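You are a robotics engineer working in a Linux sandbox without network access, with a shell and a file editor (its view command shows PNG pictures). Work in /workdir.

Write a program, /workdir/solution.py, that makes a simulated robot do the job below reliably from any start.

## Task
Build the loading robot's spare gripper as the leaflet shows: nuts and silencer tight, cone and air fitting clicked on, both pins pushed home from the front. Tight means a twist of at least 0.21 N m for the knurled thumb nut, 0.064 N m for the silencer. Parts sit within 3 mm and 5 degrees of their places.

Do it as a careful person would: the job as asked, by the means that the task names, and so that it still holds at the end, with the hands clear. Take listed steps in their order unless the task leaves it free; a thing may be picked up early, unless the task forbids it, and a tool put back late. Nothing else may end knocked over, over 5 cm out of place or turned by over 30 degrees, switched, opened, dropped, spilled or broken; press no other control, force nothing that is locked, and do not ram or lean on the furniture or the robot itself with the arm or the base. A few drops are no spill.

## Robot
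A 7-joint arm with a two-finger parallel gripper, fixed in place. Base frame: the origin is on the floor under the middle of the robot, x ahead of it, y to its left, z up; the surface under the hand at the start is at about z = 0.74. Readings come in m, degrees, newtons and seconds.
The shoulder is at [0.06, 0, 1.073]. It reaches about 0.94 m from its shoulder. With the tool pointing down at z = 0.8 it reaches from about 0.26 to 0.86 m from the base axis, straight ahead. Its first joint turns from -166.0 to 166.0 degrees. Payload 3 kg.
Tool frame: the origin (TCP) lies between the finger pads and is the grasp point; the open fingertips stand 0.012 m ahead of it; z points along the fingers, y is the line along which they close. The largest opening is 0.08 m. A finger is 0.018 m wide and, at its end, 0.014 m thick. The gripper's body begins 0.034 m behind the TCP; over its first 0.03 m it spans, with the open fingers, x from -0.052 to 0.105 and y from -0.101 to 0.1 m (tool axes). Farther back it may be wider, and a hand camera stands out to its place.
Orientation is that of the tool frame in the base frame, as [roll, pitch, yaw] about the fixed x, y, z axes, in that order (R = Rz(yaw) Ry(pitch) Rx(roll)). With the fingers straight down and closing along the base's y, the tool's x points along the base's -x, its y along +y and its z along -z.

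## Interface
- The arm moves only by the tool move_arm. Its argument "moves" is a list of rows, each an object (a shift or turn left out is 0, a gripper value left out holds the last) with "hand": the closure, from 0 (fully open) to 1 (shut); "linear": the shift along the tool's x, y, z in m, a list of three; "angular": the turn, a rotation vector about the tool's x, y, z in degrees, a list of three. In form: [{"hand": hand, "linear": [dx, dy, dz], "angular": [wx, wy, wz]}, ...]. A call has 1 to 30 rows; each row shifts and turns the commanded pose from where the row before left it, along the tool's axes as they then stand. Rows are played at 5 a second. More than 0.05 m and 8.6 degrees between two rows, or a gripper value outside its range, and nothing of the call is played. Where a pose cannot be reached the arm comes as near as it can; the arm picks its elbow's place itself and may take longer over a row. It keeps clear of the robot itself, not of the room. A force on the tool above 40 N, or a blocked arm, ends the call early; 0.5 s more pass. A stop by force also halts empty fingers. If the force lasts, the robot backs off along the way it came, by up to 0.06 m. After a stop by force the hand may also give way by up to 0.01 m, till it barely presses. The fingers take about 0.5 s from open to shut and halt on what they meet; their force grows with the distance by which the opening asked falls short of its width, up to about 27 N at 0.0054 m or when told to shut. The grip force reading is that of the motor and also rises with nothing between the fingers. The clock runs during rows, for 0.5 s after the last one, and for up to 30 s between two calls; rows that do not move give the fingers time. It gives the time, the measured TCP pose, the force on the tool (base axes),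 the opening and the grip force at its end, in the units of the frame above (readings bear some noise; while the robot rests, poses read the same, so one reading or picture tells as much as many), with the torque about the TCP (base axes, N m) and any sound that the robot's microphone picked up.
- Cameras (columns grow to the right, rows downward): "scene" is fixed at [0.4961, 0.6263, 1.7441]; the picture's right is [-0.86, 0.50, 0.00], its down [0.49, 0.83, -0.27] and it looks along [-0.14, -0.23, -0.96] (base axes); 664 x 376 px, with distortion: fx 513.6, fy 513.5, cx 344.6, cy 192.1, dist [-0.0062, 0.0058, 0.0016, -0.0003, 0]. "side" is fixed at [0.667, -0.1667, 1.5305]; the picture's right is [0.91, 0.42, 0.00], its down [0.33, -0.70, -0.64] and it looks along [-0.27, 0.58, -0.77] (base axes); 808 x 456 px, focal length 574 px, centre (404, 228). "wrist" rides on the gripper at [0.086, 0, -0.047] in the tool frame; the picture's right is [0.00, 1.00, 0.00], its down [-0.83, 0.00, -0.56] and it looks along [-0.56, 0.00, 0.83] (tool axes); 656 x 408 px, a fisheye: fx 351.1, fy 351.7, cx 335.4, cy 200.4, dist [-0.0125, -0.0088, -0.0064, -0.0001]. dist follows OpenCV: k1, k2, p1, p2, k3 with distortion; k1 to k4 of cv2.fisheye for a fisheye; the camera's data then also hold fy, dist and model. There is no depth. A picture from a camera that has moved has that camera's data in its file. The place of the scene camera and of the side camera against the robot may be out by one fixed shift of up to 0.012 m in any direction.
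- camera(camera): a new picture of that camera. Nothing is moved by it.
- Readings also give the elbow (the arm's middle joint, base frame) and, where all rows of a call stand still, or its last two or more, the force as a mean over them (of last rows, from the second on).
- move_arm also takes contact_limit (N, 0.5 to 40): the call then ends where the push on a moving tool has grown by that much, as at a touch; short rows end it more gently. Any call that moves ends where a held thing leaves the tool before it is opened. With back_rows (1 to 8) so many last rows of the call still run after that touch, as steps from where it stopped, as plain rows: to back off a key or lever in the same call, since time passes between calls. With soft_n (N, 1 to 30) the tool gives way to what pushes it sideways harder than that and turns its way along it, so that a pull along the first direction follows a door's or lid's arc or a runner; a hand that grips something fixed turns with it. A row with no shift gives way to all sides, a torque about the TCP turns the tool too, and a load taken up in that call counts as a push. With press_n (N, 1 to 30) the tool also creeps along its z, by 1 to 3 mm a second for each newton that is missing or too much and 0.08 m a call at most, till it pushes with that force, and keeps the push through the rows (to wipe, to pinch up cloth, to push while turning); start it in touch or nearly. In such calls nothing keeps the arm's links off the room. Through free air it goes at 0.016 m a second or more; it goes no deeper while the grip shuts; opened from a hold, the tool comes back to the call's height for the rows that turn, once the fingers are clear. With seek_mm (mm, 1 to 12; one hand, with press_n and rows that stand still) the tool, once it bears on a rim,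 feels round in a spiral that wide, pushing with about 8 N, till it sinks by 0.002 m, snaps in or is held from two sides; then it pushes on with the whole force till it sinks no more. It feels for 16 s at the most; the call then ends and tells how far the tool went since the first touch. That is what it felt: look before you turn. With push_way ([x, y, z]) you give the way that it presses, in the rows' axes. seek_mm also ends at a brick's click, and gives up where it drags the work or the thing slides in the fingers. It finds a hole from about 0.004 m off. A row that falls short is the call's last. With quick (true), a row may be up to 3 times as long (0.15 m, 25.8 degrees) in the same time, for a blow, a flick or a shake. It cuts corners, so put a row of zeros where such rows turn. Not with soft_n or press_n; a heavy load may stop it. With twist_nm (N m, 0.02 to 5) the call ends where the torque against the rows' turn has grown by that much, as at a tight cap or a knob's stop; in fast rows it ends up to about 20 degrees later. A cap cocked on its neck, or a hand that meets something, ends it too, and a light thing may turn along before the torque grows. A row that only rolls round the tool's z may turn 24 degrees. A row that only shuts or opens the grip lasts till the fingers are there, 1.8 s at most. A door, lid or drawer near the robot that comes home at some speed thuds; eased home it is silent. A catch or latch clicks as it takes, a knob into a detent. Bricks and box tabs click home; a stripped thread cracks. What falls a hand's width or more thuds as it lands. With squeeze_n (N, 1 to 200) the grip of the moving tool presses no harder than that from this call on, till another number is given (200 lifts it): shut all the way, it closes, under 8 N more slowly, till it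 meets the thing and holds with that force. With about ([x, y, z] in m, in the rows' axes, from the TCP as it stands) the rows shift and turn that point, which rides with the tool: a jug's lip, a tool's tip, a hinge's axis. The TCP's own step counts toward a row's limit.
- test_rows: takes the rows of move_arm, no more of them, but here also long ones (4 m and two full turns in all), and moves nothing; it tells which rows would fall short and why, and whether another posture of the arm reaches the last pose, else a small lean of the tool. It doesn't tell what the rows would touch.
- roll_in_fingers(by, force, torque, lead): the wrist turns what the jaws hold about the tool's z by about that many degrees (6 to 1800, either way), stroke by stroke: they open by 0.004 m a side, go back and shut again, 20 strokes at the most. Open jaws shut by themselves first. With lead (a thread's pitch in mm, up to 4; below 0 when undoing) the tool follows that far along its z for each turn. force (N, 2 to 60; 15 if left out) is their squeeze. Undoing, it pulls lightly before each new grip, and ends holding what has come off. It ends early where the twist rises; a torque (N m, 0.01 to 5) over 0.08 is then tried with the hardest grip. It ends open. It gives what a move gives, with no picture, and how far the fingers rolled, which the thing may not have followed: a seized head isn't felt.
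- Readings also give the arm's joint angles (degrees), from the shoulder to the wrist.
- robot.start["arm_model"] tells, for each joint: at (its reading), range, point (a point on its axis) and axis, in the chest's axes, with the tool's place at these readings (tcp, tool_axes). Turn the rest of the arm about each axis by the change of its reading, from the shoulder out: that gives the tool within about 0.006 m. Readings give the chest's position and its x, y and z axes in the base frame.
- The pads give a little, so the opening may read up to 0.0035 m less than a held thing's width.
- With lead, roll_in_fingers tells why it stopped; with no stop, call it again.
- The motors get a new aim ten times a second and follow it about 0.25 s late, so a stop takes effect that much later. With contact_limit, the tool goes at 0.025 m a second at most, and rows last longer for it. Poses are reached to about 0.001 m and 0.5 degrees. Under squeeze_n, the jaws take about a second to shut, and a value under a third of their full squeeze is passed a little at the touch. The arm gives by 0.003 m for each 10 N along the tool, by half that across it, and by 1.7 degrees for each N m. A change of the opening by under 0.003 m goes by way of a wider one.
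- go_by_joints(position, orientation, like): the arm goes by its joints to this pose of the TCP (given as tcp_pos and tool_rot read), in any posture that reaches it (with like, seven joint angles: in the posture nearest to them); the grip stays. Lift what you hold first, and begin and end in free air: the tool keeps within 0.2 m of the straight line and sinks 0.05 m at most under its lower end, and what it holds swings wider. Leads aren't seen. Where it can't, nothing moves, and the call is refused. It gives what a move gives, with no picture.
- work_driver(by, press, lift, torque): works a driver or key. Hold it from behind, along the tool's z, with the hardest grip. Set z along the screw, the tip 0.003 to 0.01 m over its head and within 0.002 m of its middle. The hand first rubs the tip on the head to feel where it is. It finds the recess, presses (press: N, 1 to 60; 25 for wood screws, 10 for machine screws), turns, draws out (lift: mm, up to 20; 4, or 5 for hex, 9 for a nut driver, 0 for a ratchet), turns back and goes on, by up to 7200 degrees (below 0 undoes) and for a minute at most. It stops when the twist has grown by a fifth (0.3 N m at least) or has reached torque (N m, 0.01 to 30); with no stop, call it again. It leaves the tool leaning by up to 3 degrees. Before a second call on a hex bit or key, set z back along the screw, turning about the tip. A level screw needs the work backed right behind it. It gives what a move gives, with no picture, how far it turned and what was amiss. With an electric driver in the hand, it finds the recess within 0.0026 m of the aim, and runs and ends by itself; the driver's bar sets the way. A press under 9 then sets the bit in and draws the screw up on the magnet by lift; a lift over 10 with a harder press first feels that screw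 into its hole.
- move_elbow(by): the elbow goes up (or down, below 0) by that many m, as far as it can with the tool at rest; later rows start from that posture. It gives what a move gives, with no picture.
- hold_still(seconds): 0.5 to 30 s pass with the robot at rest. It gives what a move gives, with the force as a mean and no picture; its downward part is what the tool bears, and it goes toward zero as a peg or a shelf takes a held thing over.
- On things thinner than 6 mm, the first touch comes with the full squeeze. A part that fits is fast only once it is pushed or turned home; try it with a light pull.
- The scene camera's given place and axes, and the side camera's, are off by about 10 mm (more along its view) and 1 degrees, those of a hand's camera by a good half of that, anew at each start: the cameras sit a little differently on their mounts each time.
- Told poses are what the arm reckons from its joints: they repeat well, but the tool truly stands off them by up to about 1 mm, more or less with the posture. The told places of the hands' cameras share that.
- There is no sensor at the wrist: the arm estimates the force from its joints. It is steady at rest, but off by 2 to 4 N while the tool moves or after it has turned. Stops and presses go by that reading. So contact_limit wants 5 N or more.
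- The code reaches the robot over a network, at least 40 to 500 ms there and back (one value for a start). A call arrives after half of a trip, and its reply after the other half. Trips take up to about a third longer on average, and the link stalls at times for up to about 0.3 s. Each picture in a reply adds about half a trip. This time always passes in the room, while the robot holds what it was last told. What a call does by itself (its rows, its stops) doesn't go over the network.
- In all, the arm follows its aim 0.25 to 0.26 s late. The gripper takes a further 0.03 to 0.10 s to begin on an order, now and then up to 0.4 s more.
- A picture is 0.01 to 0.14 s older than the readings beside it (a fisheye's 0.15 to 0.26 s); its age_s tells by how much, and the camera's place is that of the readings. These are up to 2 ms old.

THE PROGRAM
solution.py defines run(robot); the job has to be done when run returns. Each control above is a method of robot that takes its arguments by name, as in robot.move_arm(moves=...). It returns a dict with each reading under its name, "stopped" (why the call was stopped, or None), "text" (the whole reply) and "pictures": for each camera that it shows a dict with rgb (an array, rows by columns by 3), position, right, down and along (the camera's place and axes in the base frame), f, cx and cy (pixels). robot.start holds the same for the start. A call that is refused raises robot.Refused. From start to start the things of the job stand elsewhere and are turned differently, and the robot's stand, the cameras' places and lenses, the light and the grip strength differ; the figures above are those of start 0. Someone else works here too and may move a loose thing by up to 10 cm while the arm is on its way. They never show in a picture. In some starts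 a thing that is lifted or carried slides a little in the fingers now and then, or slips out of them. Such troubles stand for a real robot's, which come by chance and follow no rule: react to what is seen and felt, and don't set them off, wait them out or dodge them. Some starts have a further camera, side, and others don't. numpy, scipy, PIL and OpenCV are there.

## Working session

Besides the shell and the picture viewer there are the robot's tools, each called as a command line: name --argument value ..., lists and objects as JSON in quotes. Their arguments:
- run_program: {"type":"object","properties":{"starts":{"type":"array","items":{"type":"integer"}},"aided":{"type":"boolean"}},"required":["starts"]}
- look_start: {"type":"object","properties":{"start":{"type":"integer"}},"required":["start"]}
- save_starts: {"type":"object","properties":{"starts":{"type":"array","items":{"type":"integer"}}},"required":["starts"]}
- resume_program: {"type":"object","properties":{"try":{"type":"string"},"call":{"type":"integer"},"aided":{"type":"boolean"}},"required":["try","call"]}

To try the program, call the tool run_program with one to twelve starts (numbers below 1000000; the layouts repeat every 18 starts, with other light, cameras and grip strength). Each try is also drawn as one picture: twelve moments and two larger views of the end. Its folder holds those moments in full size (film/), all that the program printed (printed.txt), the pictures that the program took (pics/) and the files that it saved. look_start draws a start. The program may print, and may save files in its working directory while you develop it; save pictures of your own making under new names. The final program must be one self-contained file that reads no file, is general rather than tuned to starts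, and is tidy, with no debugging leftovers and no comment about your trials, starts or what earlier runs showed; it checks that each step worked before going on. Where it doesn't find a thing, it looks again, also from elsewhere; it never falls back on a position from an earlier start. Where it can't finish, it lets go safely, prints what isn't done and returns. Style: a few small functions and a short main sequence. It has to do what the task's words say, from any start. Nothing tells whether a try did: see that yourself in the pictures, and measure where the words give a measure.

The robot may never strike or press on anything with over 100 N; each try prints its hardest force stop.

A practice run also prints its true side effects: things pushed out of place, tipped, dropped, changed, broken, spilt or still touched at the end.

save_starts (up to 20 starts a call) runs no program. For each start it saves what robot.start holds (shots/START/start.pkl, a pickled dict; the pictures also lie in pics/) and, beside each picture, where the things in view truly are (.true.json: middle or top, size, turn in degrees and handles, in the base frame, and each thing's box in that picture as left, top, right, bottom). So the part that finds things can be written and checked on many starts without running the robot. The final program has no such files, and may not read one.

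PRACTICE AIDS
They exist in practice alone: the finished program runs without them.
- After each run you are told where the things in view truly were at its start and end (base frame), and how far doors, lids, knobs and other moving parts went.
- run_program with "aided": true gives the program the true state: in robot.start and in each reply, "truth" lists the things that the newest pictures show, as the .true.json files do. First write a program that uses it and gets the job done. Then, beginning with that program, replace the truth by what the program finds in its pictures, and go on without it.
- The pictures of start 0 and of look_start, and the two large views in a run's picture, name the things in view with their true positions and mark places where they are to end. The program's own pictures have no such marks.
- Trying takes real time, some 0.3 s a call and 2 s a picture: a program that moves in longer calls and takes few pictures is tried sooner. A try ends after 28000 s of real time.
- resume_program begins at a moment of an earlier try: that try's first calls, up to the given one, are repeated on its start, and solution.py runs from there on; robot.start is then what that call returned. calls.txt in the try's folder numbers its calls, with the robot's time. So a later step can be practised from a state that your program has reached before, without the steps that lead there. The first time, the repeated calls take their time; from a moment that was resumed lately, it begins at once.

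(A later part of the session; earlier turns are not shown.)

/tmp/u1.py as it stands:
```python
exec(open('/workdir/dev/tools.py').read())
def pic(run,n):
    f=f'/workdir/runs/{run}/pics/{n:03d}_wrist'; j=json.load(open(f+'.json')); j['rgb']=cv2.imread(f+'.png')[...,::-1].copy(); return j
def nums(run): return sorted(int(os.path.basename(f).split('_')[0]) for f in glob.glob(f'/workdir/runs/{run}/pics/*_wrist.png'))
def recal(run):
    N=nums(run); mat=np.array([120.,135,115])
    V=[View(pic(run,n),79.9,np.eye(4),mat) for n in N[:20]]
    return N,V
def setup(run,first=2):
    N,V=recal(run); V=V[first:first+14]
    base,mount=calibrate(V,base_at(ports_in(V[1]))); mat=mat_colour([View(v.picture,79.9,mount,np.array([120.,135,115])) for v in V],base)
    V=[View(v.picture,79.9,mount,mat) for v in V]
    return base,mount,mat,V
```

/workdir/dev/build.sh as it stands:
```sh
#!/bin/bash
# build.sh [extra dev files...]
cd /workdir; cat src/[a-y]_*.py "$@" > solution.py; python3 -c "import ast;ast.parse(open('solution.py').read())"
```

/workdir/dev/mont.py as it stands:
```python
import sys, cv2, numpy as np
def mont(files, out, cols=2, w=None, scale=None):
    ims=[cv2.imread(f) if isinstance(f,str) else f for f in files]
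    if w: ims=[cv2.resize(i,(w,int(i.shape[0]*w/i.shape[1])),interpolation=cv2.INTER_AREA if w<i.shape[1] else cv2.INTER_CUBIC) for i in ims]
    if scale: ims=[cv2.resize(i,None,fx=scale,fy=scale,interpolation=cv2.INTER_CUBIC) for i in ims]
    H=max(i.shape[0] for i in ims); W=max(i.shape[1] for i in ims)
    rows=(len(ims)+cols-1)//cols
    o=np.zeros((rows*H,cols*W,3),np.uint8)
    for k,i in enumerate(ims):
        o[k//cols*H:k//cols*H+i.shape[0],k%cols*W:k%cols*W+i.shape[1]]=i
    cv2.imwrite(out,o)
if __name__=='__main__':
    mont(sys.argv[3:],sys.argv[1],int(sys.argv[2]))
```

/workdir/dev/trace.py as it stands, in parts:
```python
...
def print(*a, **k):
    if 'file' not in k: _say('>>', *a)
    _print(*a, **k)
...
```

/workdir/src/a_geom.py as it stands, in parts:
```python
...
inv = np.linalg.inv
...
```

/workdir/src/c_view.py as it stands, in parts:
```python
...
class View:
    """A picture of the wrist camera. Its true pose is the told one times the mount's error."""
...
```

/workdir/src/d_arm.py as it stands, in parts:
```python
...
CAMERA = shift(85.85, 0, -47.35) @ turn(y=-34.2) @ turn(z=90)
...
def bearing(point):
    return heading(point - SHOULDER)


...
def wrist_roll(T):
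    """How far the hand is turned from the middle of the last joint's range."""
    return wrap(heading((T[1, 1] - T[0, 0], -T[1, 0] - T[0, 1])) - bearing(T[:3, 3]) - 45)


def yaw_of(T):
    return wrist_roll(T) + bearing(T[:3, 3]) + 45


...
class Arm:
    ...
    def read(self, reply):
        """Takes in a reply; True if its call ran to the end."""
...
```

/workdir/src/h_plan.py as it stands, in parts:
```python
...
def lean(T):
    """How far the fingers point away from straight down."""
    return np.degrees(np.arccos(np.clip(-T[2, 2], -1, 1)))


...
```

```bash
cd /workdir && cat src/k_build.py; tail -n 75 runs/026_start354/calls.txt | cut -c1-170
```

```text
# ---------------------------------------------------------------- fitting a part

def way_left(cell, seat):
    """How far the load still is from its seat."""
    cell.check_load()
    return (inv(seat) @ cell.arm.pose @ cell.load.held)[2, 3]


def push_home(cell, step, seat):
    """Pushes the load on toward its seat, feeling round where it bears on a rim; False if it stays stuck.

    A pin that misses its hole gives way by swinging in the fingers, so it is looked at after feeling round.
    """
    arm = cell.arm
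    for _ in range(3):
        if way_left(cell, seat) > step.short - 2:
            arm.feel(shift(*seat[:3, 2] * (step.short - 3 - way_left(cell, seat))) @ arm.pose)
        if way_left(cell, seat) < step.snug:
            return True
        arm.press(-seat[:3, 2], 10, seek_mm=3)
        if step.kind == 'pin' and (not regard(cell) or has_swung(cell, seat)):
            return False
    return way_left(cell, seat) < step.snug + 1


def aim(cell, step, seat):
    """Looks at the load over its seat, from higher up if it is hidden, and leans the hand to suit if it has swung.

    Returns the seat, maybe turned.
    """
    load, ends = cell.load, alike(step.kind, cell.base @ step.seat @ shift(z=step.short))
    for _ in range(4):
        if not regard(cell):
            cell.arm.move(shift(z=30) @ cell.arm.pose, step=15)
            cell.check_load()
            continue
        if not has_swung(cell, seat):
            return seat
        end = best_end(load.held, load.width, ends, step.depth - step.short, cell.obstacles(), cell.floor)[1]
        if end is None:
            break
        seat = end @ shift(z=-step.short)
        cell.go(load.hand_for(seat @ shift(z=step.depth + 8)))
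    raise Trouble(f'the {step.kind} does not sit right in the fingers')


def insert(cell, step, seat):
    """Carries the load to the mouth of its place and puts it in. Returns the seat, as it is turned."""
    arm, load, out = cell.arm, cell.load, shift(z=step.depth + 8)
    bring(cell, seat @ out)
    for _ in range(3):
        seat = aim(cell, step, seat)
        hand = load.hand_for(seat @ out)
        if not arm.move(raised(hand, arm.pose[2, 3]), hand, step=15):
            cell.check_load()
            raise Trouble(f'the {step.kind} does not get to the mouth of its place')
        arm.settle(hand)
        if push_home(cell, step, seat):
            return seat
        arm.move(shift(*seat[:3, 2] * (step.depth + 8 - way_left(cell, seat))) @ arm.pose, step=8)
    if step.kind == 'pad':  # its two ends look alike, so it may be the wrong way up
        load.held = load.held @ load.shape.flip
    raise Trouble(f'the {step.kind} does not go into its place')


def click(cell, seat):
    """Presses the load in; False if it neither clicks nor holds."""
    cell.arm.press(-seat[:3, 2], 15)
    if 'snap' not in cell.arm.sounds:
        cell.arm.press(-seat[:3, 2], 24)
    return 'snap' in cell.arm.sounds or cell.arm.resists_pull()


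def swing(cell, step):
    """The hand's pose on a seated screw part from which it has the most room to turn clockwise, and by how much."""
    seat, width = cell.base @ step.seat, GRIPS[step.kind][0][1]
    point, obstacles = carry(seat, [0, 0, THREADS[step.kind].height]), near(cell.obstacles(), seat)
    hands = [hand_at(point, bearing(point) + 45 + roll) for roll in range(135, -136, -5)]
    runs = itertools.groupby(hands, lambda T: crowding(T, width, obstacles, cell.floor) < 7)
    best = max((list(run) for free, run in runs if free), key=len, default=[])
    if len(best) < 6:
        raise Trouble(f'there is no room to turn the {step.kind}')
    return best[0], 5 * (len(best) - 1)


def start_thread(cell, step, angle):
    """Turns the load into its thread under a light push, and tries with a light pull whether it has caught."""
    arm = cell.arm
    for _ in range(3):
        start, axis = arm.pose, shift(*(arm.pose @ cell.load.held)[:3, 3])
        arm.press(-Z, 5, axis @ turn(z=-angle) @ inv(axis) @ start)
        if arm.resists_pull():
            return
        arm.move(shift(z=4) @ start)
        cell.check_load()
        arm.press(-Z, 10, seek_mm=3)
    arm.move(shift(z=step.depth + 5) @ arm.pose, step=8)
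    raise Trouble(f'the thread of the {step.kind} does not catch')


def stroke(cell, thread, first, angle, **limit):
    """Takes a new grip on a screw part with the hand at first, and turns it on. Returns how far the hand turned."""
    arm = cell.arm
    arm.grip(cell.load.width + 6)
    arm.roll(wrist_roll(arm.pose) - wrist_roll(first))
    arm.move(first)
    if not arm.grip(0, thread.squeeze):
        arm.grip(0, thread.squeeze)
    cell.check_load()
    arm.roll(angle, **limit)
    return wrist_roll(first) - wrist_roll(arm.pose)


def screw(cell, step, seat):
    """Screws the load down till the fingers slip on it; False if they then do not feel the twist twice."""
    thread, (first, angle) = THREADS[step.kind], swing(cell, step)
    left = step.short if way_left(cell, seat) > step.short - 2 else max(way_left(cell, seat), 0) + 0.5
    start_thread(cell, step, min(angle, wrist_roll(cell.arm.pose) - wrist_roll(first) + angle))
    while left > -0.8 * PITCH:
        left -= PITCH * max(stroke(cell, thread, shift(z=max(left, 0)) @ first, angle), 10) / 360
    stops = (int(stroke(cell, thread, first, angle, twist_nm=thread.twist) < angle - 5) for _ in range(6))
    return 2 in itertools.accumulate(stops)


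def fasten(cell, step, seat):
    """Makes the inserted load fast in the way that it needs; False if that is still to do."""
    if step.kind in THREADS:
        return lean(cell.arm.pose) < 8 and screw(cell, step, seat)
    if step.kind in CLICKING:
        return click(cell, seat)
    if step.kind != 'spring':
        cell.arm.press(-seat[:3, 2], 13)
    return True


def inspect(cell, step, aside):
    """Looks at a step's place from the front, or from aside of that.

    Returns how far the part stands off its seat, or None if it is not there. The spring is only looked for.
    """
    seat, sunk = cell.base @ step.seat, step.kind == 'spring'
    top = carry(seat, [0, 0, SHAPES[step.kind].corners[:, 2].max() - 10])
    view = cell.look_from(looking_at(top, 140, heading(cell.base[:3, 1]) + aside, 0 if sunk else 20))
    view = view.among(cell.built, top)
    seen = [refined([view], Thing(step.kind, seat @ shift(z=by)), seat, [0.7, 0.7, 2, 0.7, 0.7, 0.7], (4, 2.5, 1.5))
            for by in np.arange(0, step.depth + 3, 4.0)]
    best = max(seen, key=lambda thing: thing.score + 0.08 * (thing is seen[0]))
    if best.score > 0.35:
        return 0 if sunk else (inv(seat) @ best.pose)[2, 3]


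def take_hold(cell, step, proud):
    """Grips a part that stands in its place but is not home yet, and pushes it on. Returns its seat."""
    thing = Thing(step.kind, cell.base @ step.seat @ shift(z=proud))
    plan = plan_for(cell, thing, ends_of(cell, step, thing.pose), step.depth - step.short)
    if plan is None:
        raise Trouble(f'the fingers cannot get at the {step.kind} in its place')
    if step.kind in THREADS:
        hand = shift(z=proud) @ swing(cell, step)[0]
        plan = plan._replace(hand=hand, held=inv(hand) @ thing.pose)
    grasp(cell, thing, plan)
    push_home(cell, step, cell.base @ step.seat)
    return cell.base @ step.seat


def let_go(cell, step):
    """Leaves the load, if there is one, in its place if it has got there, and else on the bench."""
    cell.check_load()
    if cell.load:
        seat = cell.base @ step.seat
        *aside, left = (inv(seat) @ cell.arm.pose @ cell.load.held)[:3, 3]
        if norm(aside) < 10 and left < step.depth:
            release(cell, seat[:3, 2])
        else:
            put_aside(cell)


def knocked_off(cell):
    """How many of the parts that were last put on, and only rest there, have gone; they no longer count as built."""
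    for count, step in enumerate(STEPS[:len(cell.built) - 1][::-1]):
        last = cell.built.pop()
        if step.kind in FASTENED or any(inspect(cell, step, aside) is not None for aside in (-25, 25, 0)):
            cell.built.append(last)
            return count


def put_in(cell, step):
    """Fetches the part for a step and inserts it. Returns its seat."""
    seat = fetch(cell, step)
    if step.kind in THREADS and lean(cell.load.hand_for(seat)) < 8:
        seat = seat @ turn(z=wrist_roll(swing(cell, step)[0]) - wrist_roll(cell.load.hand_for(seat)))
    return insert(cell, step, seat)


def build(cell, step):
    """Does one step of the leaflet, over again till it is seen to have worked or an earlier one is seen undone."""
    cell.arm.sounds, fast = '', step.kind not in FASTENED
    for attempt in range(10):
        try:
            let_go(cell, step)
            proud = inspect(cell, step, (-25, 0, 25)[attempt % 3]) if attempt else None
            if fast and proud is not None and proud < (1.5 if step.kind in THREADS else 2.3):
                cell.built.append(Thing(step.kind, cell.base @ step.seat))
                return
            if attempt and proud is None and knocked_off(cell):
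                return
            fast = fasten(cell, step, put_in(cell, step) if proud is None else take_hold(cell, step, proud))
        except (Trouble, cell.arm.robot.Refused) as trouble:
            print(f'Trying again: {trouble}.')
    let_go(cell, step)
    raise Trouble(f'the {step.kind} is not in its place')


def withdraw(arm):
    """Takes the hand clear; what it may still hold is first lowered till it bears."""
    if arm.holds:
        arm.feel(shift(z=BENCH_GUESS - arm.pose[2, 3]) @ arm.pose, step=4)
    arm.grip(arm.opening + SLACK)
    arm.move(raised(arm.pose, BENCH_GUESS + 300))


def run(robot):
    arm, to_do = Arm(robot), STEPS
    try:
        cell = Cell(arm)
        for _ in range(2 * len(STEPS)):
            if to_do:
                build(cell, to_do[0])
                to_do = STEPS[len(cell.built) - 1:]
    except (Trouble, robot.Refused) as trouble:
        print(f'Stopped: {trouble}.')
    print(f'Not fitted: {", ".join(step.kind for step in to_do)}.' if to_do else 'The gripper is built.')
    withdraw(arm)
749 1268.5 s move_arm
750 1269.6 s move_arm
751 1270.7 s move_arm
752 1277.2 s move_arm
753 1278.3 s move_arm
754 1279.4 s move_arm
755 1280.7 s move_arm
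756 1281.8 s move_arm
757 1282.9 s move_arm
758 1284.0 s move_arm
759 1285.3 s move_arm
760 1286.5 s move_arm
761 1287.6 s move_arm
762 1292.5 s move_arm
763 1292.7 s camera
764 1295.6 s move_arm
765 1295.8 s camera
766 1297.4 s move_arm
767 1299.6 s go_by_joints
768 1302.3 s move_arm
769 1302.5 s camera
770 1305.0 s move_arm
771 1305.2 s camera
772 1307.6 s move_arm
773 1307.8 s camera
774 1315.4 s move_arm
775 1315.6 s camera
776 1348.6 s move_arm
777 1348.8 s camera
778 1351.0 s move_arm
779 1351.2 s camera
780 1354.9 s move_arm
781 1355.1 s camera
782 1387.9 s move_arm
783 1388.1 s camera
784 1390.5 s move_arm
785 1390.7 s camera
786 1394.5 s move_arm
787 1394.7 s camera
788 1427.5 s move_arm
789 1427.7 s camera
790 1430.6 s move_arm
791 1430.8 s camera
792 1432.8 s move_arm
793 1435.0 s go_by_joints
794 1438.5 s move_arm
795 1438.7 s camera
796 1471.3 s move_arm
797 1471.5 s camera
798 1473.6 s move_arm
799 1473.8 s camera
800 1477.6 s move_arm
801 1477.8 s camera
802 1510.6 s move_arm
803 1510.8 s camera
804 1513.2 s move_arm
805 1513.3 s camera
806 1517.2 s move_arm
807 1517.4 s camera
808 1550.2 s move_arm
809 1550.4 s camera
810 1553.3 s move_arm
811 1553.5 s camera
812 1555.7 s move_arm
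813 1557.8 s go_by_joints
814 1561.3 s move_arm
815 1561.5 s camera
816 1594.1 s move_arm
817 1594.3 s camera
818 1596.5 s move_arm
819 1596.7 s camera
820 1600.6 s move_arm
821 1600.8 s camera
822 1632.0 s move_arm
823 1633.7 s move_arm
```

```bash
cd /workdir && python3 - <<'E'
exec(open('/tmp/u1.py').read())
import subprocess
for run in ('026_start354','026_start356'):
    N=nums(run); print(run,N[-75:])
E
grep -n camera runs/026_start354/calls.txt | tail -40 | awk '{printf "%s ", $1}' ; echo; cat runs/026_start354/printed.txt | tail -20; ls runs/026_start354
```

```text
026_start354 [251, 256, 258, 260, 262, 264, 266, 268, 271, 273, 285, 291, 293, 295, 298, 308, 319, 321, 333, 341, 344, 354, 363, 365, 375, 386, 388, 399, 546, 548, 559, 705, 708, 719, 730, 732, 743, 751, 753, 764, 775, 777, 791, 793, 795, 797, 799, 801, 818, 821, 825, 827, 829, 831, 833, 835, 837, 840, 842, 844, 846, 848, 852, 855, 857, 859, 861, 863, 865, 868, 870, 874, 876, 878, 880]
026_start356 [1036, 1038, 1057, 1065, 1067, 1069, 1071, 1073, 1075, 1077, 1092, 1100, 1102, 1106, 1108, 1111, 1113, 1115, 1132, 1140, 1142, 1144, 1146, 1150, 1152, 1154, 1171, 1179, 1181, 1183, 1185, 1187, 1189, 1191, 1207, 1215, 1217, 1221, 1223, 1225, 1227, 1230, 1246, 1254, 1256, 1258, 1260, 1264, 1266, 1268, 1285, 1294, 1296, 1298, 1300, 1302, 1304, 1306, 1321, 1329, 1331, 1335, 1337, 1339, 1341, 1343, 1360, 1368, 1370, 1372, 1374, 1378, 1380, 1382, 1397]
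680:680 690:690 698:698 700:700 711:711 721:721 723:723 736:736 738:738 740:740 742:742 744:744 746:746 763:763 765:765 769:769 771:771 773:773 775:775 777:777 779:779 781:781 783:783 785:785 787:787 789:789 791:791 795:795 797:797 799:799 801:801 803:803 805:805 807:807 809:809 811:811 815:815 817:817 819:819 821:821 
Trying again: the barrel slipped out of the fingers.
Trying again: the jaw slipped out of the fingers.
Trying again: the fingers did not close on the jaw.
Trying again: the fingers cannot get at the jaw.
Trying again: the fingers cannot get at the jaw.
Trying again: the fingers cannot get at the jaw.
Trying again: the fingers cannot get at the jaw.
Trying again: the fingers cannot get at the jaw.
Trying again: the fingers cannot get at the jaw.
Trying again: the fingers cannot get at the jaw.
Trying again: the fingers cannot get at the jaw.
Stopped: the jaw is not in its place.
Not fitted: jaw, pin, pin, pad, pad.
calls.txt
film
film.png
pics
printed.txt
solution.py
```

View /workdir/runs/026_start354/film.png

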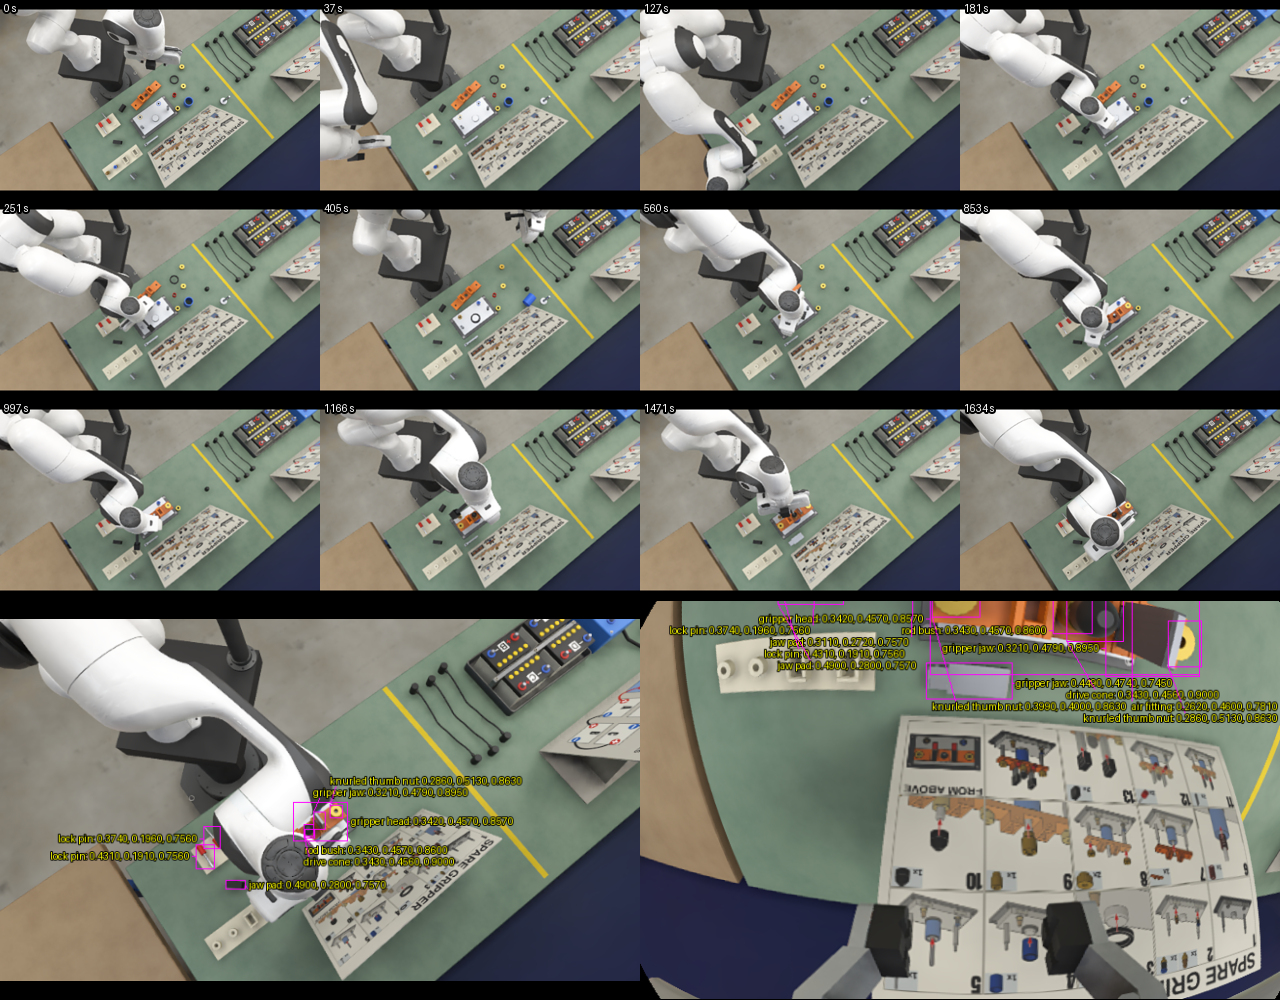

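View /workdir/runs/026_start356/film.png

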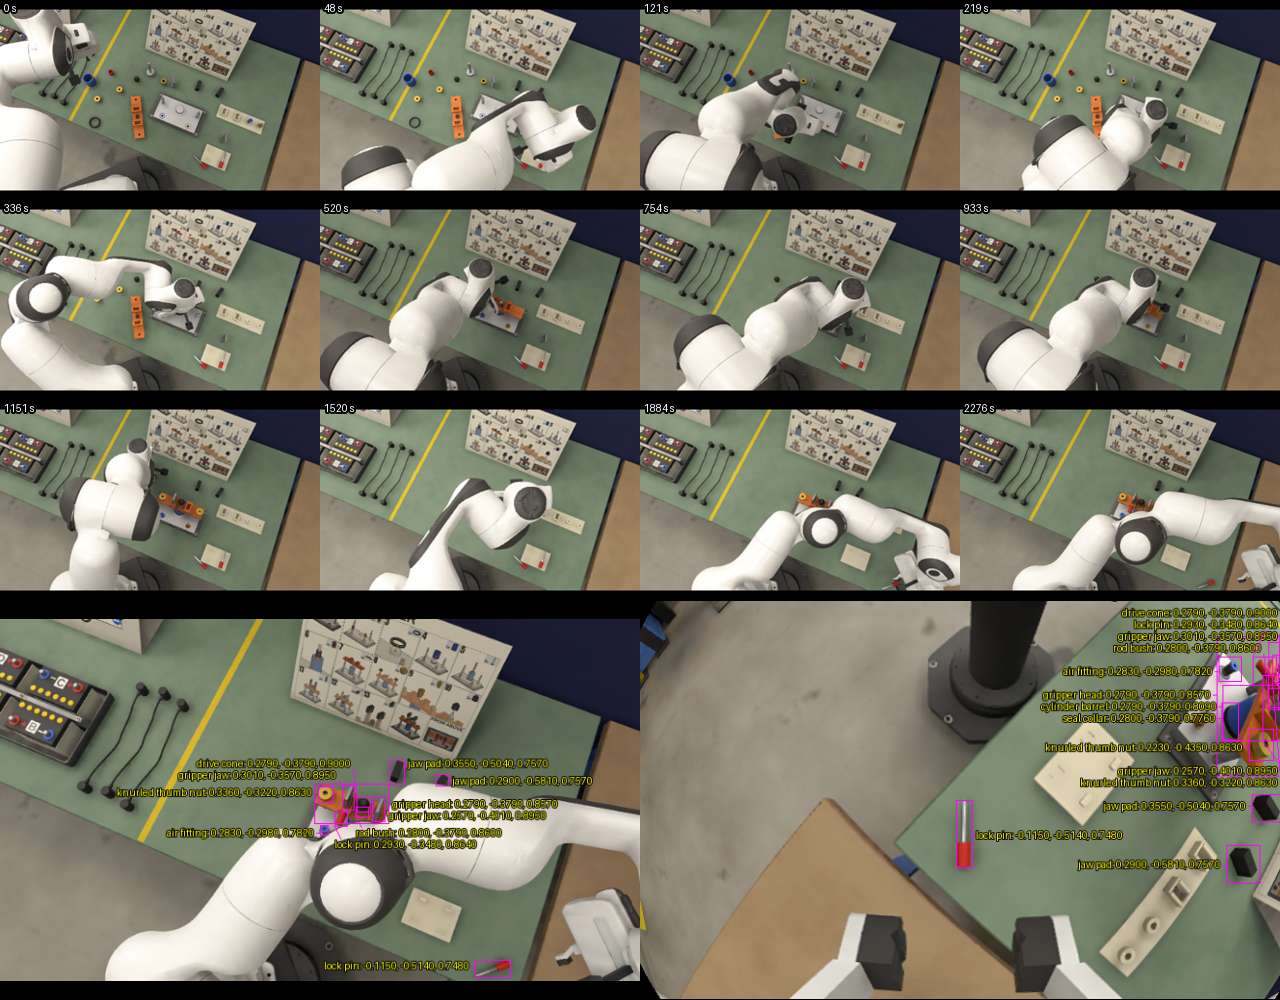

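```bash
cd /workdir && export OMP_NUM_THREADS=1 && python3 - <<'E'
exec(open('/tmp/u1.py').read())
run='026_start356'
N=nums(run)
for n in N:
    if n<930: continue
    j=pic(run,n)
    v=View(j,79.9,np.eye(4),np.array([120.,135,115])); T=v.told@inv(CAMERA)
    print(n,T[:3,3].round(0),'yaw',round(yaw_of(T)),'roll',round(wrist_roll(T)),'lean',round(lean(T)),'bear',round(bearing(T[:3,3])), [k for k in j if k not in('rgb','position','right','down','along','f','fy','cx','cy','dist','model','age_s')] if n==N[-1] else '')
    if n>1160: break
E
awk '$1>=880 && $1<=1085 {printf "%s:%s:%s ", $1,$2,substr($4,1,4)}' runs/026_start356/calls.txt; cat dev/tools.py | head -40; cat dev/mk.sh dev/trace.py
```

```text
931 [ 255. -540.  983.] yaw -70 roll -45 lean 12 bear -70 
933 [  89. -633.  983.] yaw -87 roll -45 lean 12 bear -87 
935 [ -21. -489.  972.] yaw -100 roll -45 lean 22 bear -99 
939 [ 171. -325.  970.] yaw -71 roll -45 lean 22 bear -71 
941 [ 365. -135.  970.] yaw -24 roll -45 lean 22 bear -24 
943 [531.  60. 972.] yaw 7 roll -45 lean 22 bear 7 
947 [ 511. -266.  812.] yaw 32 roll 17 lean 0 bear -30 
958 [ 258. -404. 1010.] yaw -45 roll -26 lean 60 bear -64 
966 [ 242. -396.  994.] yaw -20 roll 0 lean 20 bear -65 
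971 [  -9. -443.  818.] yaw -46 roll 8 lean 0 bear -99 
973 [  14. -466.  811.] yaw -136 roll -85 lean 0 bear -96 
985 [ 231. -282.  971.] yaw -42 roll -29 lean 33 bear -59 
997 [ 262. -317.  957.] yaw -45 roll -32 lean 20 bear -58 
999 [  42. -375.  803.] yaw -93 roll -45 lean 0 bear -93 
1001 [  42. -374.  803.] yaw -2 roll 45 lean 0 bear -93 
1013 [ -88. -498.  779.] yaw -118 roll -57 lean 2 bear -107 
1020 [ -30. -537.  983.] yaw -99 roll -45 lean 12 bear -100 
1022 [-226. -485.  982.] yaw -121 roll -45 lean 12 bear -121 
1024 [-147. -599.  983.] yaw -109 roll -45 lean 12 bear -109 
1026 [-112. -540.  808.] yaw 60 roll 122 lean 0 bear -108 
1030 [ -32. -540.  982.] yaw -100 roll -45 lean 12 bear -100 
1032 [-227. -488.  983.] yaw -120 roll -45 lean 12 bear -120 
1034 [-148. -599.  982.] yaw -109 roll -45 lean 12 bear -109 
1036 [ -84. -642.  812.] yaw -91 roll -33 lean 0 bear -103 
1038 [ -84. -613.  803.] yaw -1 roll 57 lean 0 bear -103 
1057 [-116. -542.  794.] yaw -91 roll -28 lean 36 bear -108 
1065 [ 218. -361.  969.] yaw -45 roll -24 lean 20 bear -66 
1067 [ 267. -314.  969.] yaw -70 roll -58 lean 20 bear -57 
1069 [ -55. -536.  982.] yaw -102 roll -45 lean 12 bear -102 
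1071 [-248. -483.  982.] yaw -123 roll -45 lean 12 bear -123 
1073 [-167. -593.  983.] yaw -111 roll -45 lean 12 bear -111 
1075 [-117. -547.  812.] yaw -91 roll -28 lean 0 bear -108 
1077 [-116. -513.  802.] yaw 0 roll 64 lean 0 bear -109 
1092 [-117. -547.  804.] yaw -91 roll -28 lean 36 bear -108 
1100 [ 215. -367.  981.] yaw -20 roll 2 lean 20 bear -67 
1102 [ 267. -314.  981.] yaw -70 roll -59 lean 20 bear -57 
1106 [ -55. -537.  983.] yaw -102 roll -45 lean 12 bear -102 
1108 [-249. -484.  982.] yaw -123 roll -45 lean 12 bear -123 
1111 [-166. -592.  982.] yaw -111 roll -45 lean 12 bear -111 
1113 [-117. -547.  812.] yaw -90 roll -27 lean 0 bear -108 
1115 [-117. -513.  803.] yaw -1 roll 63 lean 0 bear -109 
1132 [-117. -547.  818.] yaw -91 roll -28 lean 35 bear -108 
1140 [ 223. -358.  999.] yaw -70 roll -49 lean 20 bear -66 
1142 [ 268. -313.  994.] yaw -70 roll -59 lean 20 bear -56 
1144 [ -54. -538.  981.] yaw -102 roll -45 lean 12 bear -102 
1146 [-249. -482.  982.] yaw -123 roll -45 lean 12 bear -123 
1150 [-167. -592.  982.] yaw -111 roll -45 lean 12 bear -111 
1152 [-116. -547.  816.] yaw -91 roll -28 lean 0 bear -108 
1154 [-116. -512.  814.] yaw -1 roll 63 lean 0 bear -109 
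1171 [-118. -547.  818.] yaw -92 roll -29 lean 36 bear -108 
880:1463.7:came 881:1466.8:move 882:1466.9:came 883:1476.8:move 884:1479.0:go_b 885:1482.5:move 886:1482.5:came 887:1483.2:test 888:1485.6:move 889:1486.4:move 890:1487.4:move 891:1490.8:move 892:1491.8:move 893:1492.8:move 894:1493.9:move 895:1495.1:move 896:1499.7:move 897:1499.8:came 898:1502.3:move 899:1506.0:move 900:1508.0:move 901:1509.0:move 902:1510.0:move 903:1511.3:move 904:1514.7:move 905:1514.8:came 906:1520.5:move 907:1523.0:go_b 908:1526.2:move 909:1526.3:came 910:1530.4:move 911:1530.5:came 912:1534.7:test 913:1538.7:move 914:1539.5:move 915:1540.5:move 916:1542.5:move 917:1543.5:move 918:1544.4:move 919:1545.4:move 920:1546.6:move 921:1547.8:move 922:1552.5:move 923:1552.6:came 924:1555.2:move 925:1556.2:move 926:1557.2:move 927:1564.0:move 928:1566.0:move 929:1566.9:move 930:1567.9:move 931:1569.3:move 932:1570.7:move 933:1575.4:go_b 934:1578.0:move 935:1578.0:came 936:1582.9:move 937:1583.0:came 938:1587.1:move 939:1587.2:came 940:1589.6:test 941:1613.0:test 942:1618.2:move 943:1619.2:move 944:1620.2:move 945:1622.2:move 946:1623.2:move 947:1624.4:move 948:1625.5:move 949:1628.1:move 950:1628.2:came 951:1630.3:move 952:1632.5:move 953:1633.5:move 954:1634.5:move 955:1635.8:move 956:1638.8:move 957:1638.9:came 958:1641.6:move 959:1641.7:came 960:1644.0:move 961:1644.0:came 962:1653.0:move 963:1653.1:came 964:1655.1:move 965:1659.8:go_b 966:1661.8:move 967:1661.9:came 968:1664.6:move 969:1664.7:came 970:1666.9:move 971:1667.0:came 972:1671.3:move 973:1671.4:came 974:1675.5:move 975:1675.6:came 976:1677.2:test 977:1677.4:test 978:1677.5:test 979:1677.7:test 980:1677.9:test 981:1682.1:move 982:1682.9:move 983:1683.9:move 984:1685.9:move 985:1686.8:move 986:1687.8:move 987:1689.0:move 988:1690.2:move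 989:1695.0:move 990:1698.0:move 991:1699.3:move 992:1701.3:move 993:1701.4:came 994:1702.6:move 995:1705.2:move 996:1706.2:move 997:1707.5:move 998:1709.7:move 999:1713.1:go_b 1000:1715.5:move 1001:1715.6:came 1002:1717.8:move 1003:1717.9:came 1004:1722.1:move 1005:1722.2:came 1006:1724.8:move 1007:1724.9:came 1008:1727.2:move 1009:1727.2:came 1010:1731.4:move 1011:1731.5:came 1012:1735.6:move 1013:1735.7:came 1014:1737.2:test 1015:1737.2:test 1016:1737.4:test 1017:1741.6:move 1018:1742.4:move 1019:1743.3:move 1020:1745.7:move 1021:1746.7:move 1022:1747.9:move 1023:1749.1:move 1024:1754.2:move 1025:1756.5:move 1026:1757.9:move 1027:1759.5:move 1028:1759.5:came 1029:1760.8:move 1030:1764.0:move 1031:1764.9:move 1032:1766.3:move 1033:1768.5:move 1034:1771.9:go_b 1035:1774.3:move 1036:1774.4:came 1037:1777.2:move 1038:1777.3:came 1039:1778.9:move 1040:1781.3:go_b 1041:1784.1:move 1042:1784.2:came 1043:1786.8:move 1044:1786.9:came 1045:1789.2:move 1046:1789.3:came 1047:1793.2:move 1048:1793.3:came 1049:1797.4:move 1050:1797.5:came 1051:1798.7:test 1052:1798.8:test 1053:1799.0:test 1054:1803.2:move 1055:1804.0:move 1056:1804.9:move 1057:1807.7:move 1058:1808.7:move 1059:1809.7:move 1060:1810.7:move 1061:1811.9:move 1062:1813.0:move 1063:1817.6:move 1064:1819.9:move 1065:1821.3:move 1066:1822.9:move 1067:1823.0:came 1068:1824.2:move 1069:1827.9:move 1070:1828.9:move 1071:1830.3:move 1072:1832.5:move 1073:1835.7:go_b 1074:1838.1:move 1075:1838.2:came 1076:1840.4:move 1077:1840.5:came 1078:1844.7:move 1079:1844.8:came 1080:1847.5:move 1081:1847.6:came 1082:1849.0:move 1083:1850.7:go_b 1084:1853.3:move 1085:1853.3:came import glob,pickle,sys,time,json,os
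sys.path.insert(0,'/workdir/dev')
for _f in sorted(glob.glob('/workdir/src/[a-z]_*.py')): exec(compile(open(_f).read(),_f,'exec'))
from mont import mont
np.set_printoptions(suppress=True,precision=2,linewidth=170)
def raw(run,k): return pickle.load(open(f'/workdir/runs/{run}/v{k:03d}.pkl','rb'))
def view(run,k,mount=np.eye(4),mat=np.array([120.,135,115])):
    d=raw(run,k); return View(d['pic'],d['o']['gripper_width']*1000,mount,mat)
def bgr(v): return v.picture['rgb'][...,::-1].astype('uint8').copy()
def overlay(v,items,scale=2,box=None):
    im=cv2.resize(bgr(v),None,fx=scale,fy=scale,interpolation=cv2.INTER_CUBIC); U=[]
    for s,T in items:
        idx,u,n=v.outline(s,inv(v.pose)@T); o=v.edges_of(s,inv(v.pose)@T)[1]; U.append(u)
        for p,oo in zip(u,o): cv2.circle(im,tuple(int(a) for a in (p+.5)*scale*16-8),12,(0,255,255) if oo else (255,0,255),-1,cv2.LINE_AA,4)
    if box:
        c=(U[0].min(0)+U[0].max(0))/2*scale; c=np.clip(c,box//2,np.array(im.shape[1::-1])-box//2).astype(int)
        im=im[c[1]-box//2:c[1]+box//2,c[0]-box//2:c[0]+box//2]
    return im
RUNS={s:f'011_start{s}' for s in (2,4,5,6,8,9,10,11,13,14,15,16)}
RUNS.update({s:f'005_start{s}' for s in (0,3,7,12)}); RUNS.update({1:'006_start1',17:'006_start17'})
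RUNS=dict(sorted(RUNS.items()))
def cal(s): return pickle.load(open(f'/workdir/runs/{RUNS[s]}/cal2.pkl','rb'))
def survey(s):
    base,mount,n=cal(s); V=[view(RUNS[s],k,mount) for k in range(n-14,n)]; mat=mat_colour(V,base); return base,mount,[View(v.picture,v.opening,mount,mat) for v in V]
KIND = {'seal collar': 'collar', 'cylinder barrel': 'barrel', 'piston': 'piston', 'return spring': 'spring', 'gripper head': 'head', 'rod bush': 'bush',
        'gripper jaw': 'jaw', 'lock pin': 'pin', 'jaw pad': 'pad', 'drive cone': 'cone', 'knurled thumb nut': 'nut', 'air fitting': 'fitting'}
def truth(s):
    L={}
    for f in glob.glob(f'/workdir/shots/{s}/pics/*.true.json'):
        for t in json.load(open(f))['things']: L[(t['name'],tuple(t['centre']))]=t
    return list(L.values())
def true_things(s,base):
    L=[]
    for t in truth(s):
        k=KIND[t['name']]; T=shift(*np.array(t['centre'])*1000)@turn(z=t['yaw'])
        if k=='pin': T=T@turn(x=90)
        L.append((k,T@shift(*-SHAPES[k].middle),t))
    return L
def states(run): return pickle.load(open(f'/workdir/runs/{run}/states.pkl','rb'))
def picview(run,st,k=None):
#!/bin/bash
# mk.sh [run call nsteps] : traced dev build
cd /workdir; python3 - "$@" <<'P'
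import sys,pickle
a=sys.argv[1:]
if a:
    st=pickle.load(open(f'runs/{a[0]}/states.pkl','rb'))[int(a[1]),'build']; st.pop('truth')
    open('/tmp/resume.py','w').write(f'\nRESUME = ({pickle.dumps(st)!r}, {a[1]}, {a[2]})\n')
else: open('/tmp/resume.py','w').write('\nRESUME = None\n')
P
echo "DROP = ${DROP:-0}" >> /tmp/resume.py
dev/build.sh /tmp/resume.py dev/trace.py


# ======== dev tracing (not part of the final program)
import pickle as _pk, time as _tm, traceback as _tb
_K = {'seal collar': 'collar', 'cylinder barrel': 'barrel', 'piston': 'piston', 'return spring': 'spring', 'gripper head': 'head', 'rod bush': 'bush',
      'gripper jaw': 'jaw', 'lock pin': 'pin', 'jaw pad': 'pad', 'drive cone': 'cone', 'knurled thumb nut': 'nut', 'air fitting': 'fitting'}
np.set_printoptions(suppress=True, precision=1, linewidth=200)
class _Rec:
    def __init__(s, r):
        s.r = r; s.start = r.start; s.Refused = r.Refused; s.k = RESUME[1] if RESUME else 0; s.last = r.start; s.truth = r.start.get('truth'); s.log = open('log.txt', 'w'); s.tr = open('trace.txt', 'w'); s.pic = 0; s.states = {}; s.seen = {}
    def __getattr__(s, name):
        def f(**kw):
            o = getattr(s.r, name)(**kw); s.k += 1
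            if 'tcp_pos' in o: s.last = o
            if name == 'camera':
                s.truth = o.get('truth'); s.pic = s.k
                for n in {t['name'] for t in s.truth or []}:
                    s.seen = {q: t for q, t in s.seen.items() if q[0] != n or len([1 for t in s.truth if t['name'] == n]) < KIT.get(_K.get(n), 1)}
                    for t in s.truth:
                        if t['name'] == n: s.seen[n, tuple(np.round(t['centre'], 2))] = t
            lines = [l for l in o['text'].split('\n') if not l.startswith(('chest', 'elbow', 'joints allow', 'truth'))]
            s.log.write(f"#{s.k} {name} n={len(kw.get('moves', []))} { {k: v for k, v in kw.items() if k != 'moves'} } " + ' | '.join(lines)[:900] + '\n'); s.log.flush()
            if name != 'camera' and ('leant' in o['text'] or 'passed its limit' in o['text'] or 'blocked' in o['text'] or 'left the tool' in o['text'] or 'heard' in o['text'] or 'seek_mm' in kw or 'short: row' in o['text'] or 'fell short' in o['text'] or 'out of reach' in o['text']):
                _say('    !', [l[:150] for l in lines if not l.startswith(('t:', 'tcp', 'tool', 'wrist', 'grip', 'joint', 'mean', 'stops so', 'hardest'))])
            return o
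        return f
def _say(*a): print(f'#{_R.k} {_R.last.get("t", 0):.0f}s', *a, file=_R.tr, flush=True)
def _true(thing):
    L = [t for t in _R.truth or [] if _K.get(t['name']) == thing.kind]
    if not L: return ''
    t = min(L, key=lambda t: norm(np.array(t['centre']) * 1000 - thing.middle))
    return f"err {(thing.middle - np.array(t['centre']) * 1000) @ _C.base[:3, :3]} tilt {t.get('tilt')}"
def _keep(tag, **kw):
    c = _C
    _R.states[_R.k, tag] = dict(base=c.base, mount=c.arm.mount, mat=c.arm.mat, opening=c.arm.opening, pic=_R.pic, pose=c.arm.pose, load=c.load and (c.load.kind, c.load.held, c.load.width), truth=_R.truth,
        **{n: [(t.kind, t.pose) for t in getattr(c, n)] for n in ('built', 'loose', 'fixtures')}, **kw)
    _pk.dump(_R.states, open('states.pkl', 'wb'))
_seen = []
def _wrap(name, before=None, after=None, owner=None):
    g = getattr(owner, name) if owner else globals()[name]
    def f(*a, **k):
        ctx = before(*a, **k) if before else None
        t0 = _tm.process_time(); r = g(*a, **k)
        if after: after(r, ctx, *a, **k)
        return r
    setattr(owner, name, f) if owner else globals().__setitem__(name, f)
def _setc(c, *a):
    global _C; _C = c
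def _loc(t): return f'{t.kind}{carry(inv(_C.base), t.middle).round().astype(int).tolist()}' + ('' if t.pose[2, 2] > .97 else f'z{t.pose[2, 2]:.1f}') + f' {t.score:.2f}'
_wrap('refined', after=lambda r, c, *a, **k: _seen.append(r))
_wrap('__init__', _setc, lambda r, c, cell, arm: _say('base', gap(np.eye(4), cell.base), 'mount', gap(np.eye(4), arm.mount)), Cell)
_wrap('take_stock', lambda c, *a, **k: len(c.loose), lambda r, n, c, v, *a, **k: _say('  stock', len(v), [_loc(t) + ' ' + _true(t) for t in c.loose[n:] if k or t.pose[2, 2] < .97 or t.score < .55], 'missing', dict(c.missing()), _where(c.missing())), Cell)
_wrap('look', None, lambda v, _, a: setattr(v, 'k', _R.k), Arm)
def _where(kinds): return [(_K[n], carry(inv(_C.base), np.array(t['centre']) * 1000).round().astype(int).tolist(), t.get('tilt')) for (n, i), t in _R.seen.items() if _K.get(n) in kinds]
def _strays(v, kind, *a):
    _C.thorough = getattr(_C, 'thorough', 0) + 1
    if _C.thorough > 4 and DROP: raise _GiveUp()
    _keep('stray', views=[(w.k, w.opening) for w in v], kind=kind, seen=dict(_R.seen)); t0 = _tm.process_time()
    L = sorted(_stray(v, kind, *a), key=lambda t: -t.score); _say('  strays', round(_tm.process_time() - t0), 's', [_loc(t) for t in L[:3]]); return L
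_stray, stray_parts = stray_parts, _strays
class _GiveUp(Exception): pass
_skipped, _inspect = [], inspect
def inspect(c, s, a): return 0 if any(s is q for q in _skipped) else _inspect(c, s, a)
_go, _build = Cell.go, build
def _dropping_go(c, target):
    if c.load and c.drop:
        c.drop = False; arm = c.arm
        def play(rows, **o):
            del arm.play; rows = [dict(r) for r in rows][:30]; k = int(_rng.integers(int(.3 * len(rows)), len(rows)))
            rows[k]['hand'] = 1 - (c.load.width + 7) / 80; arm.play(rows[:k + 3] + [{}] * 3); arm.grip(0); _say('  DROP row', k, 'of', len(rows), carry(inv(c.base), arm.pose[:3, 3]).round()); return False
        arm.play = play
    _go(c, target)
_bring = bring
def bring(c, pose):
    if _R.k - c.k0 > 520 and DROP: raise _GiveUp()
    if c.drop and c.early:
        c.drop = False; arm = c.arm; arm.move(shift(z=_rng.uniform(8, 22)) @ arm.pose, step=10, rest=0); arm.grip(c.load.width + 7); arm.move(shift(z=15) @ arm.pose, rest=3); arm.move(shift(z=100) @ arm.pose); arm.grip(0); _say('  DROP early'); c.check_load()
    _bring(c, pose)
def _dropping_build(c, step):
    c.drop, c.thorough = _rng.random() < DROP * (.6 if step.kind in ('fitting', 'silencer', 'collar', 'barrel', 'head', 'pin') else 1.7 if step.kind == 'pad' else 1), 0
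    c.pinch, c.early, c.k0 = c.drop and _rng.random() < .1, _rng.random() < .25, _R.k
    try: _build(c, step)
    except (Trouble, _GiveUp) as e:
        _say('  FAILED', step.kind, e)
        if not DROP or step.kind in ('collar', 'barrel', 'piston', 'head', 'jaw'): raise Trouble('gave up')
        c.built.append(Thing(step.kind, c.base @ step.seat)); _skipped.append(step)
Cell.go, build = _dropping_go, _dropping_build
_plan_for = plan_for
def plan_for(c, t, e, d, g=holds):
    if g is pinches: c.pinch = False
    return None if c.pinch and not c.drop and t.pose[2, 2] < .97 else _plan_for(c, t, e, d, g)
_wrap('knocked_off', None, lambda r, _, c: r and _say('  KNOCKED', r))
_wrap('build', lambda c, s: (_say(s.kind.upper(), 'cpu', round(_tm.process_time())), _keep('build')))
_wrap('plan_for', None, lambda p, _, c, t, e, d, g=holds: (p or d) and _say('  plan', g.__name__, _loc(t), p and f'c{p.cost:.1f} lean {lean(p.hand):.0f}/{lean(p.end @ inv(p.held)):.0f} roll {wrist_roll(p.hand):.0f}/{wrist_roll(p.end @ inv(p.held)):.0f} w{p.width} at {inv(p.held)[:3, 3]}'))
_wrap('look_closely', lambda c, t, h, l: t.pose, lambda r, p, c, t, h, l: (_say('  look', r, [round(float(s.score), 2) for s in _seen[-2:]], 'moved', gap(p, t.pose), _true(t)), _keep('look', before=(t.kind, p), after=t.pose)))
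_wrap('grasp', None, lambda r, _, c, t, p: _say('  grasp w', round(c.arm.opening, 1), 'off', gap(p.hand, c.arm.pose), 'F', c.arm.force, 'g', _R.last['grip_force']))
_wrap('regard', lambda c: (_seen.clear(), c.load.held)[1], lambda r, h, c: (_say('  regard', r, len(_seen), gap(np.eye(4), c.load.held @ inv(h)), round(float(_seen[0].score), 2), round(float(max(s.score for s in _seen)), 2), _true(Thing(c.load.kind, c.arm.pose @ c.load.held))), _keep('regard', before=h)))
_wrap('way_left', None, lambda r, _, c, seat: _lefts.append(round(float(r), 1)) if not _lefts or abs(_lefts[-1] - r) > .15 else 0)
_lefts = []
_wrap('push_home', lambda *a: _lefts.clear(), lambda r, _, c, s, seat: _say('  push', r, _lefts, 'at', (inv(seat) @ c.arm.pose @ c.load.held)[:3, 3], 'F', c.arm.force, 'J', np.round(c.arm.joints).astype(int).tolist()))
_wrap('start_thread', None, lambda r, _, c, s, a: _say('  thread caught', round(a), 'left', round(way_left(c, c.base @ s.seat), 1)))
_rolls = []
_wrap('roll', lambda a, *x, **k: wrist_roll(a.pose), lambda r, w, a, *x, **k: k and _rolls.append(f'{w - wrist_roll(a.pose):.0f}{"" if r else "!"}'), Arm)
_wrap('forget', lambda c, t: _tb.extract_stack()[-3].name != 'approach' and _say('  FORGET', _loc(t), _true(t)), None, Cell)
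_wrap('swing', None, lambda r, _, c, s: _rolls.append(f'[{wrist_roll(r[0]):.0f}/{r[1]}]'))
_wrap('straighten', lambda a, t: list(a.joints), lambda r, j, a, t: abs(j[2]) > 22 and _say('  straighten', np.round(j).astype(int).tolist(), '>', np.round(a.joints).astype(int).tolist()), Arm)
_wrap('fasten', lambda *a: _rolls.clear(), lambda r, _, c, s, seat: _say('  fasten', r, ' '.join(_rolls), 'left', round(way_left(c, seat), 1) if c.load else None, 'F', c.arm.force))
_wrap('inspect', lambda *a: _seen.clear(), lambda r, _, c, s, a: (_say('  inspect', r if r is None else round(r, 1), [(round(float((inv(c.base @ s.seat) @ t.pose)[2, 3]), 1), round(float(t.score), 2)) for t in _seen[:1] + sorted(_seen[1:], key=lambda t: -t.score)[:2]], _true(Thing(s.kind, c.base @ s.seat))), _keep('inspect', step=STEPS.index(s) if 0 else [i for i, q in enumerate(STEPS) if q is s][0])))
_wrap('detour', None, lambda r, _, c, t, s, m: _say('  detour', m, _loc(r[0]), 'end z', round(r[1].end[2, 2], 1)))
_wrap('set_down', lambda c, p: _say('  set down at', carry(inv(c.base), p[:3, 3])))
_print = print
def print(*a, **k):
    if 'file' not in k: _say('>>', *a)
    _print(*a, **k)
_run = run
def run(robot):
    global _R, STEPS, _rng; _R = _Rec(robot); _rng = np.random.default_rng(int(robot.start['pictures']['wrist']['rgb'].sum()))
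    if RESUME:
        st = _pk.loads(RESUME[0])
        def init(c, arm):
            _setc(c); c.arm, c.base, arm.mount, arm.mat = arm, st['base'], st['mount'], st['mat']; c.floor = c.base[2, 3] + BENCH; c.load = None; c.lost_at = None; c.asides = itertools.cycle((-100, 50, 100, -50)); c.failed_grips = []; c.headroom = 12
            for n in ('built', 'loose', 'fixtures'): setattr(c, n, [Thing(*t) for t in st[n]])
        Cell.__init__ = init; STEPS = STEPS[len(st['built']) - 1:][:RESUME[2]]
    try: _run(_R)
    except Exception: _tb.print_exc(); _say(_tb.format_exc())
```

```bash
cd /workdir && python3 dev/mont.py /tmp/a.png 3 runs/026_start354/pics/{775,777,791,797,801,818,825,835,840}_wrist.png && python3 -c "
import cv2; i=cv2.imread('/tmp/a.png'); cv2.imwrite('/tmp/a.png',cv2.resize(i,None,fx=.75,fy=.75,interpolation=cv2.INTER_AREA))"
```

```text
(no output)
```

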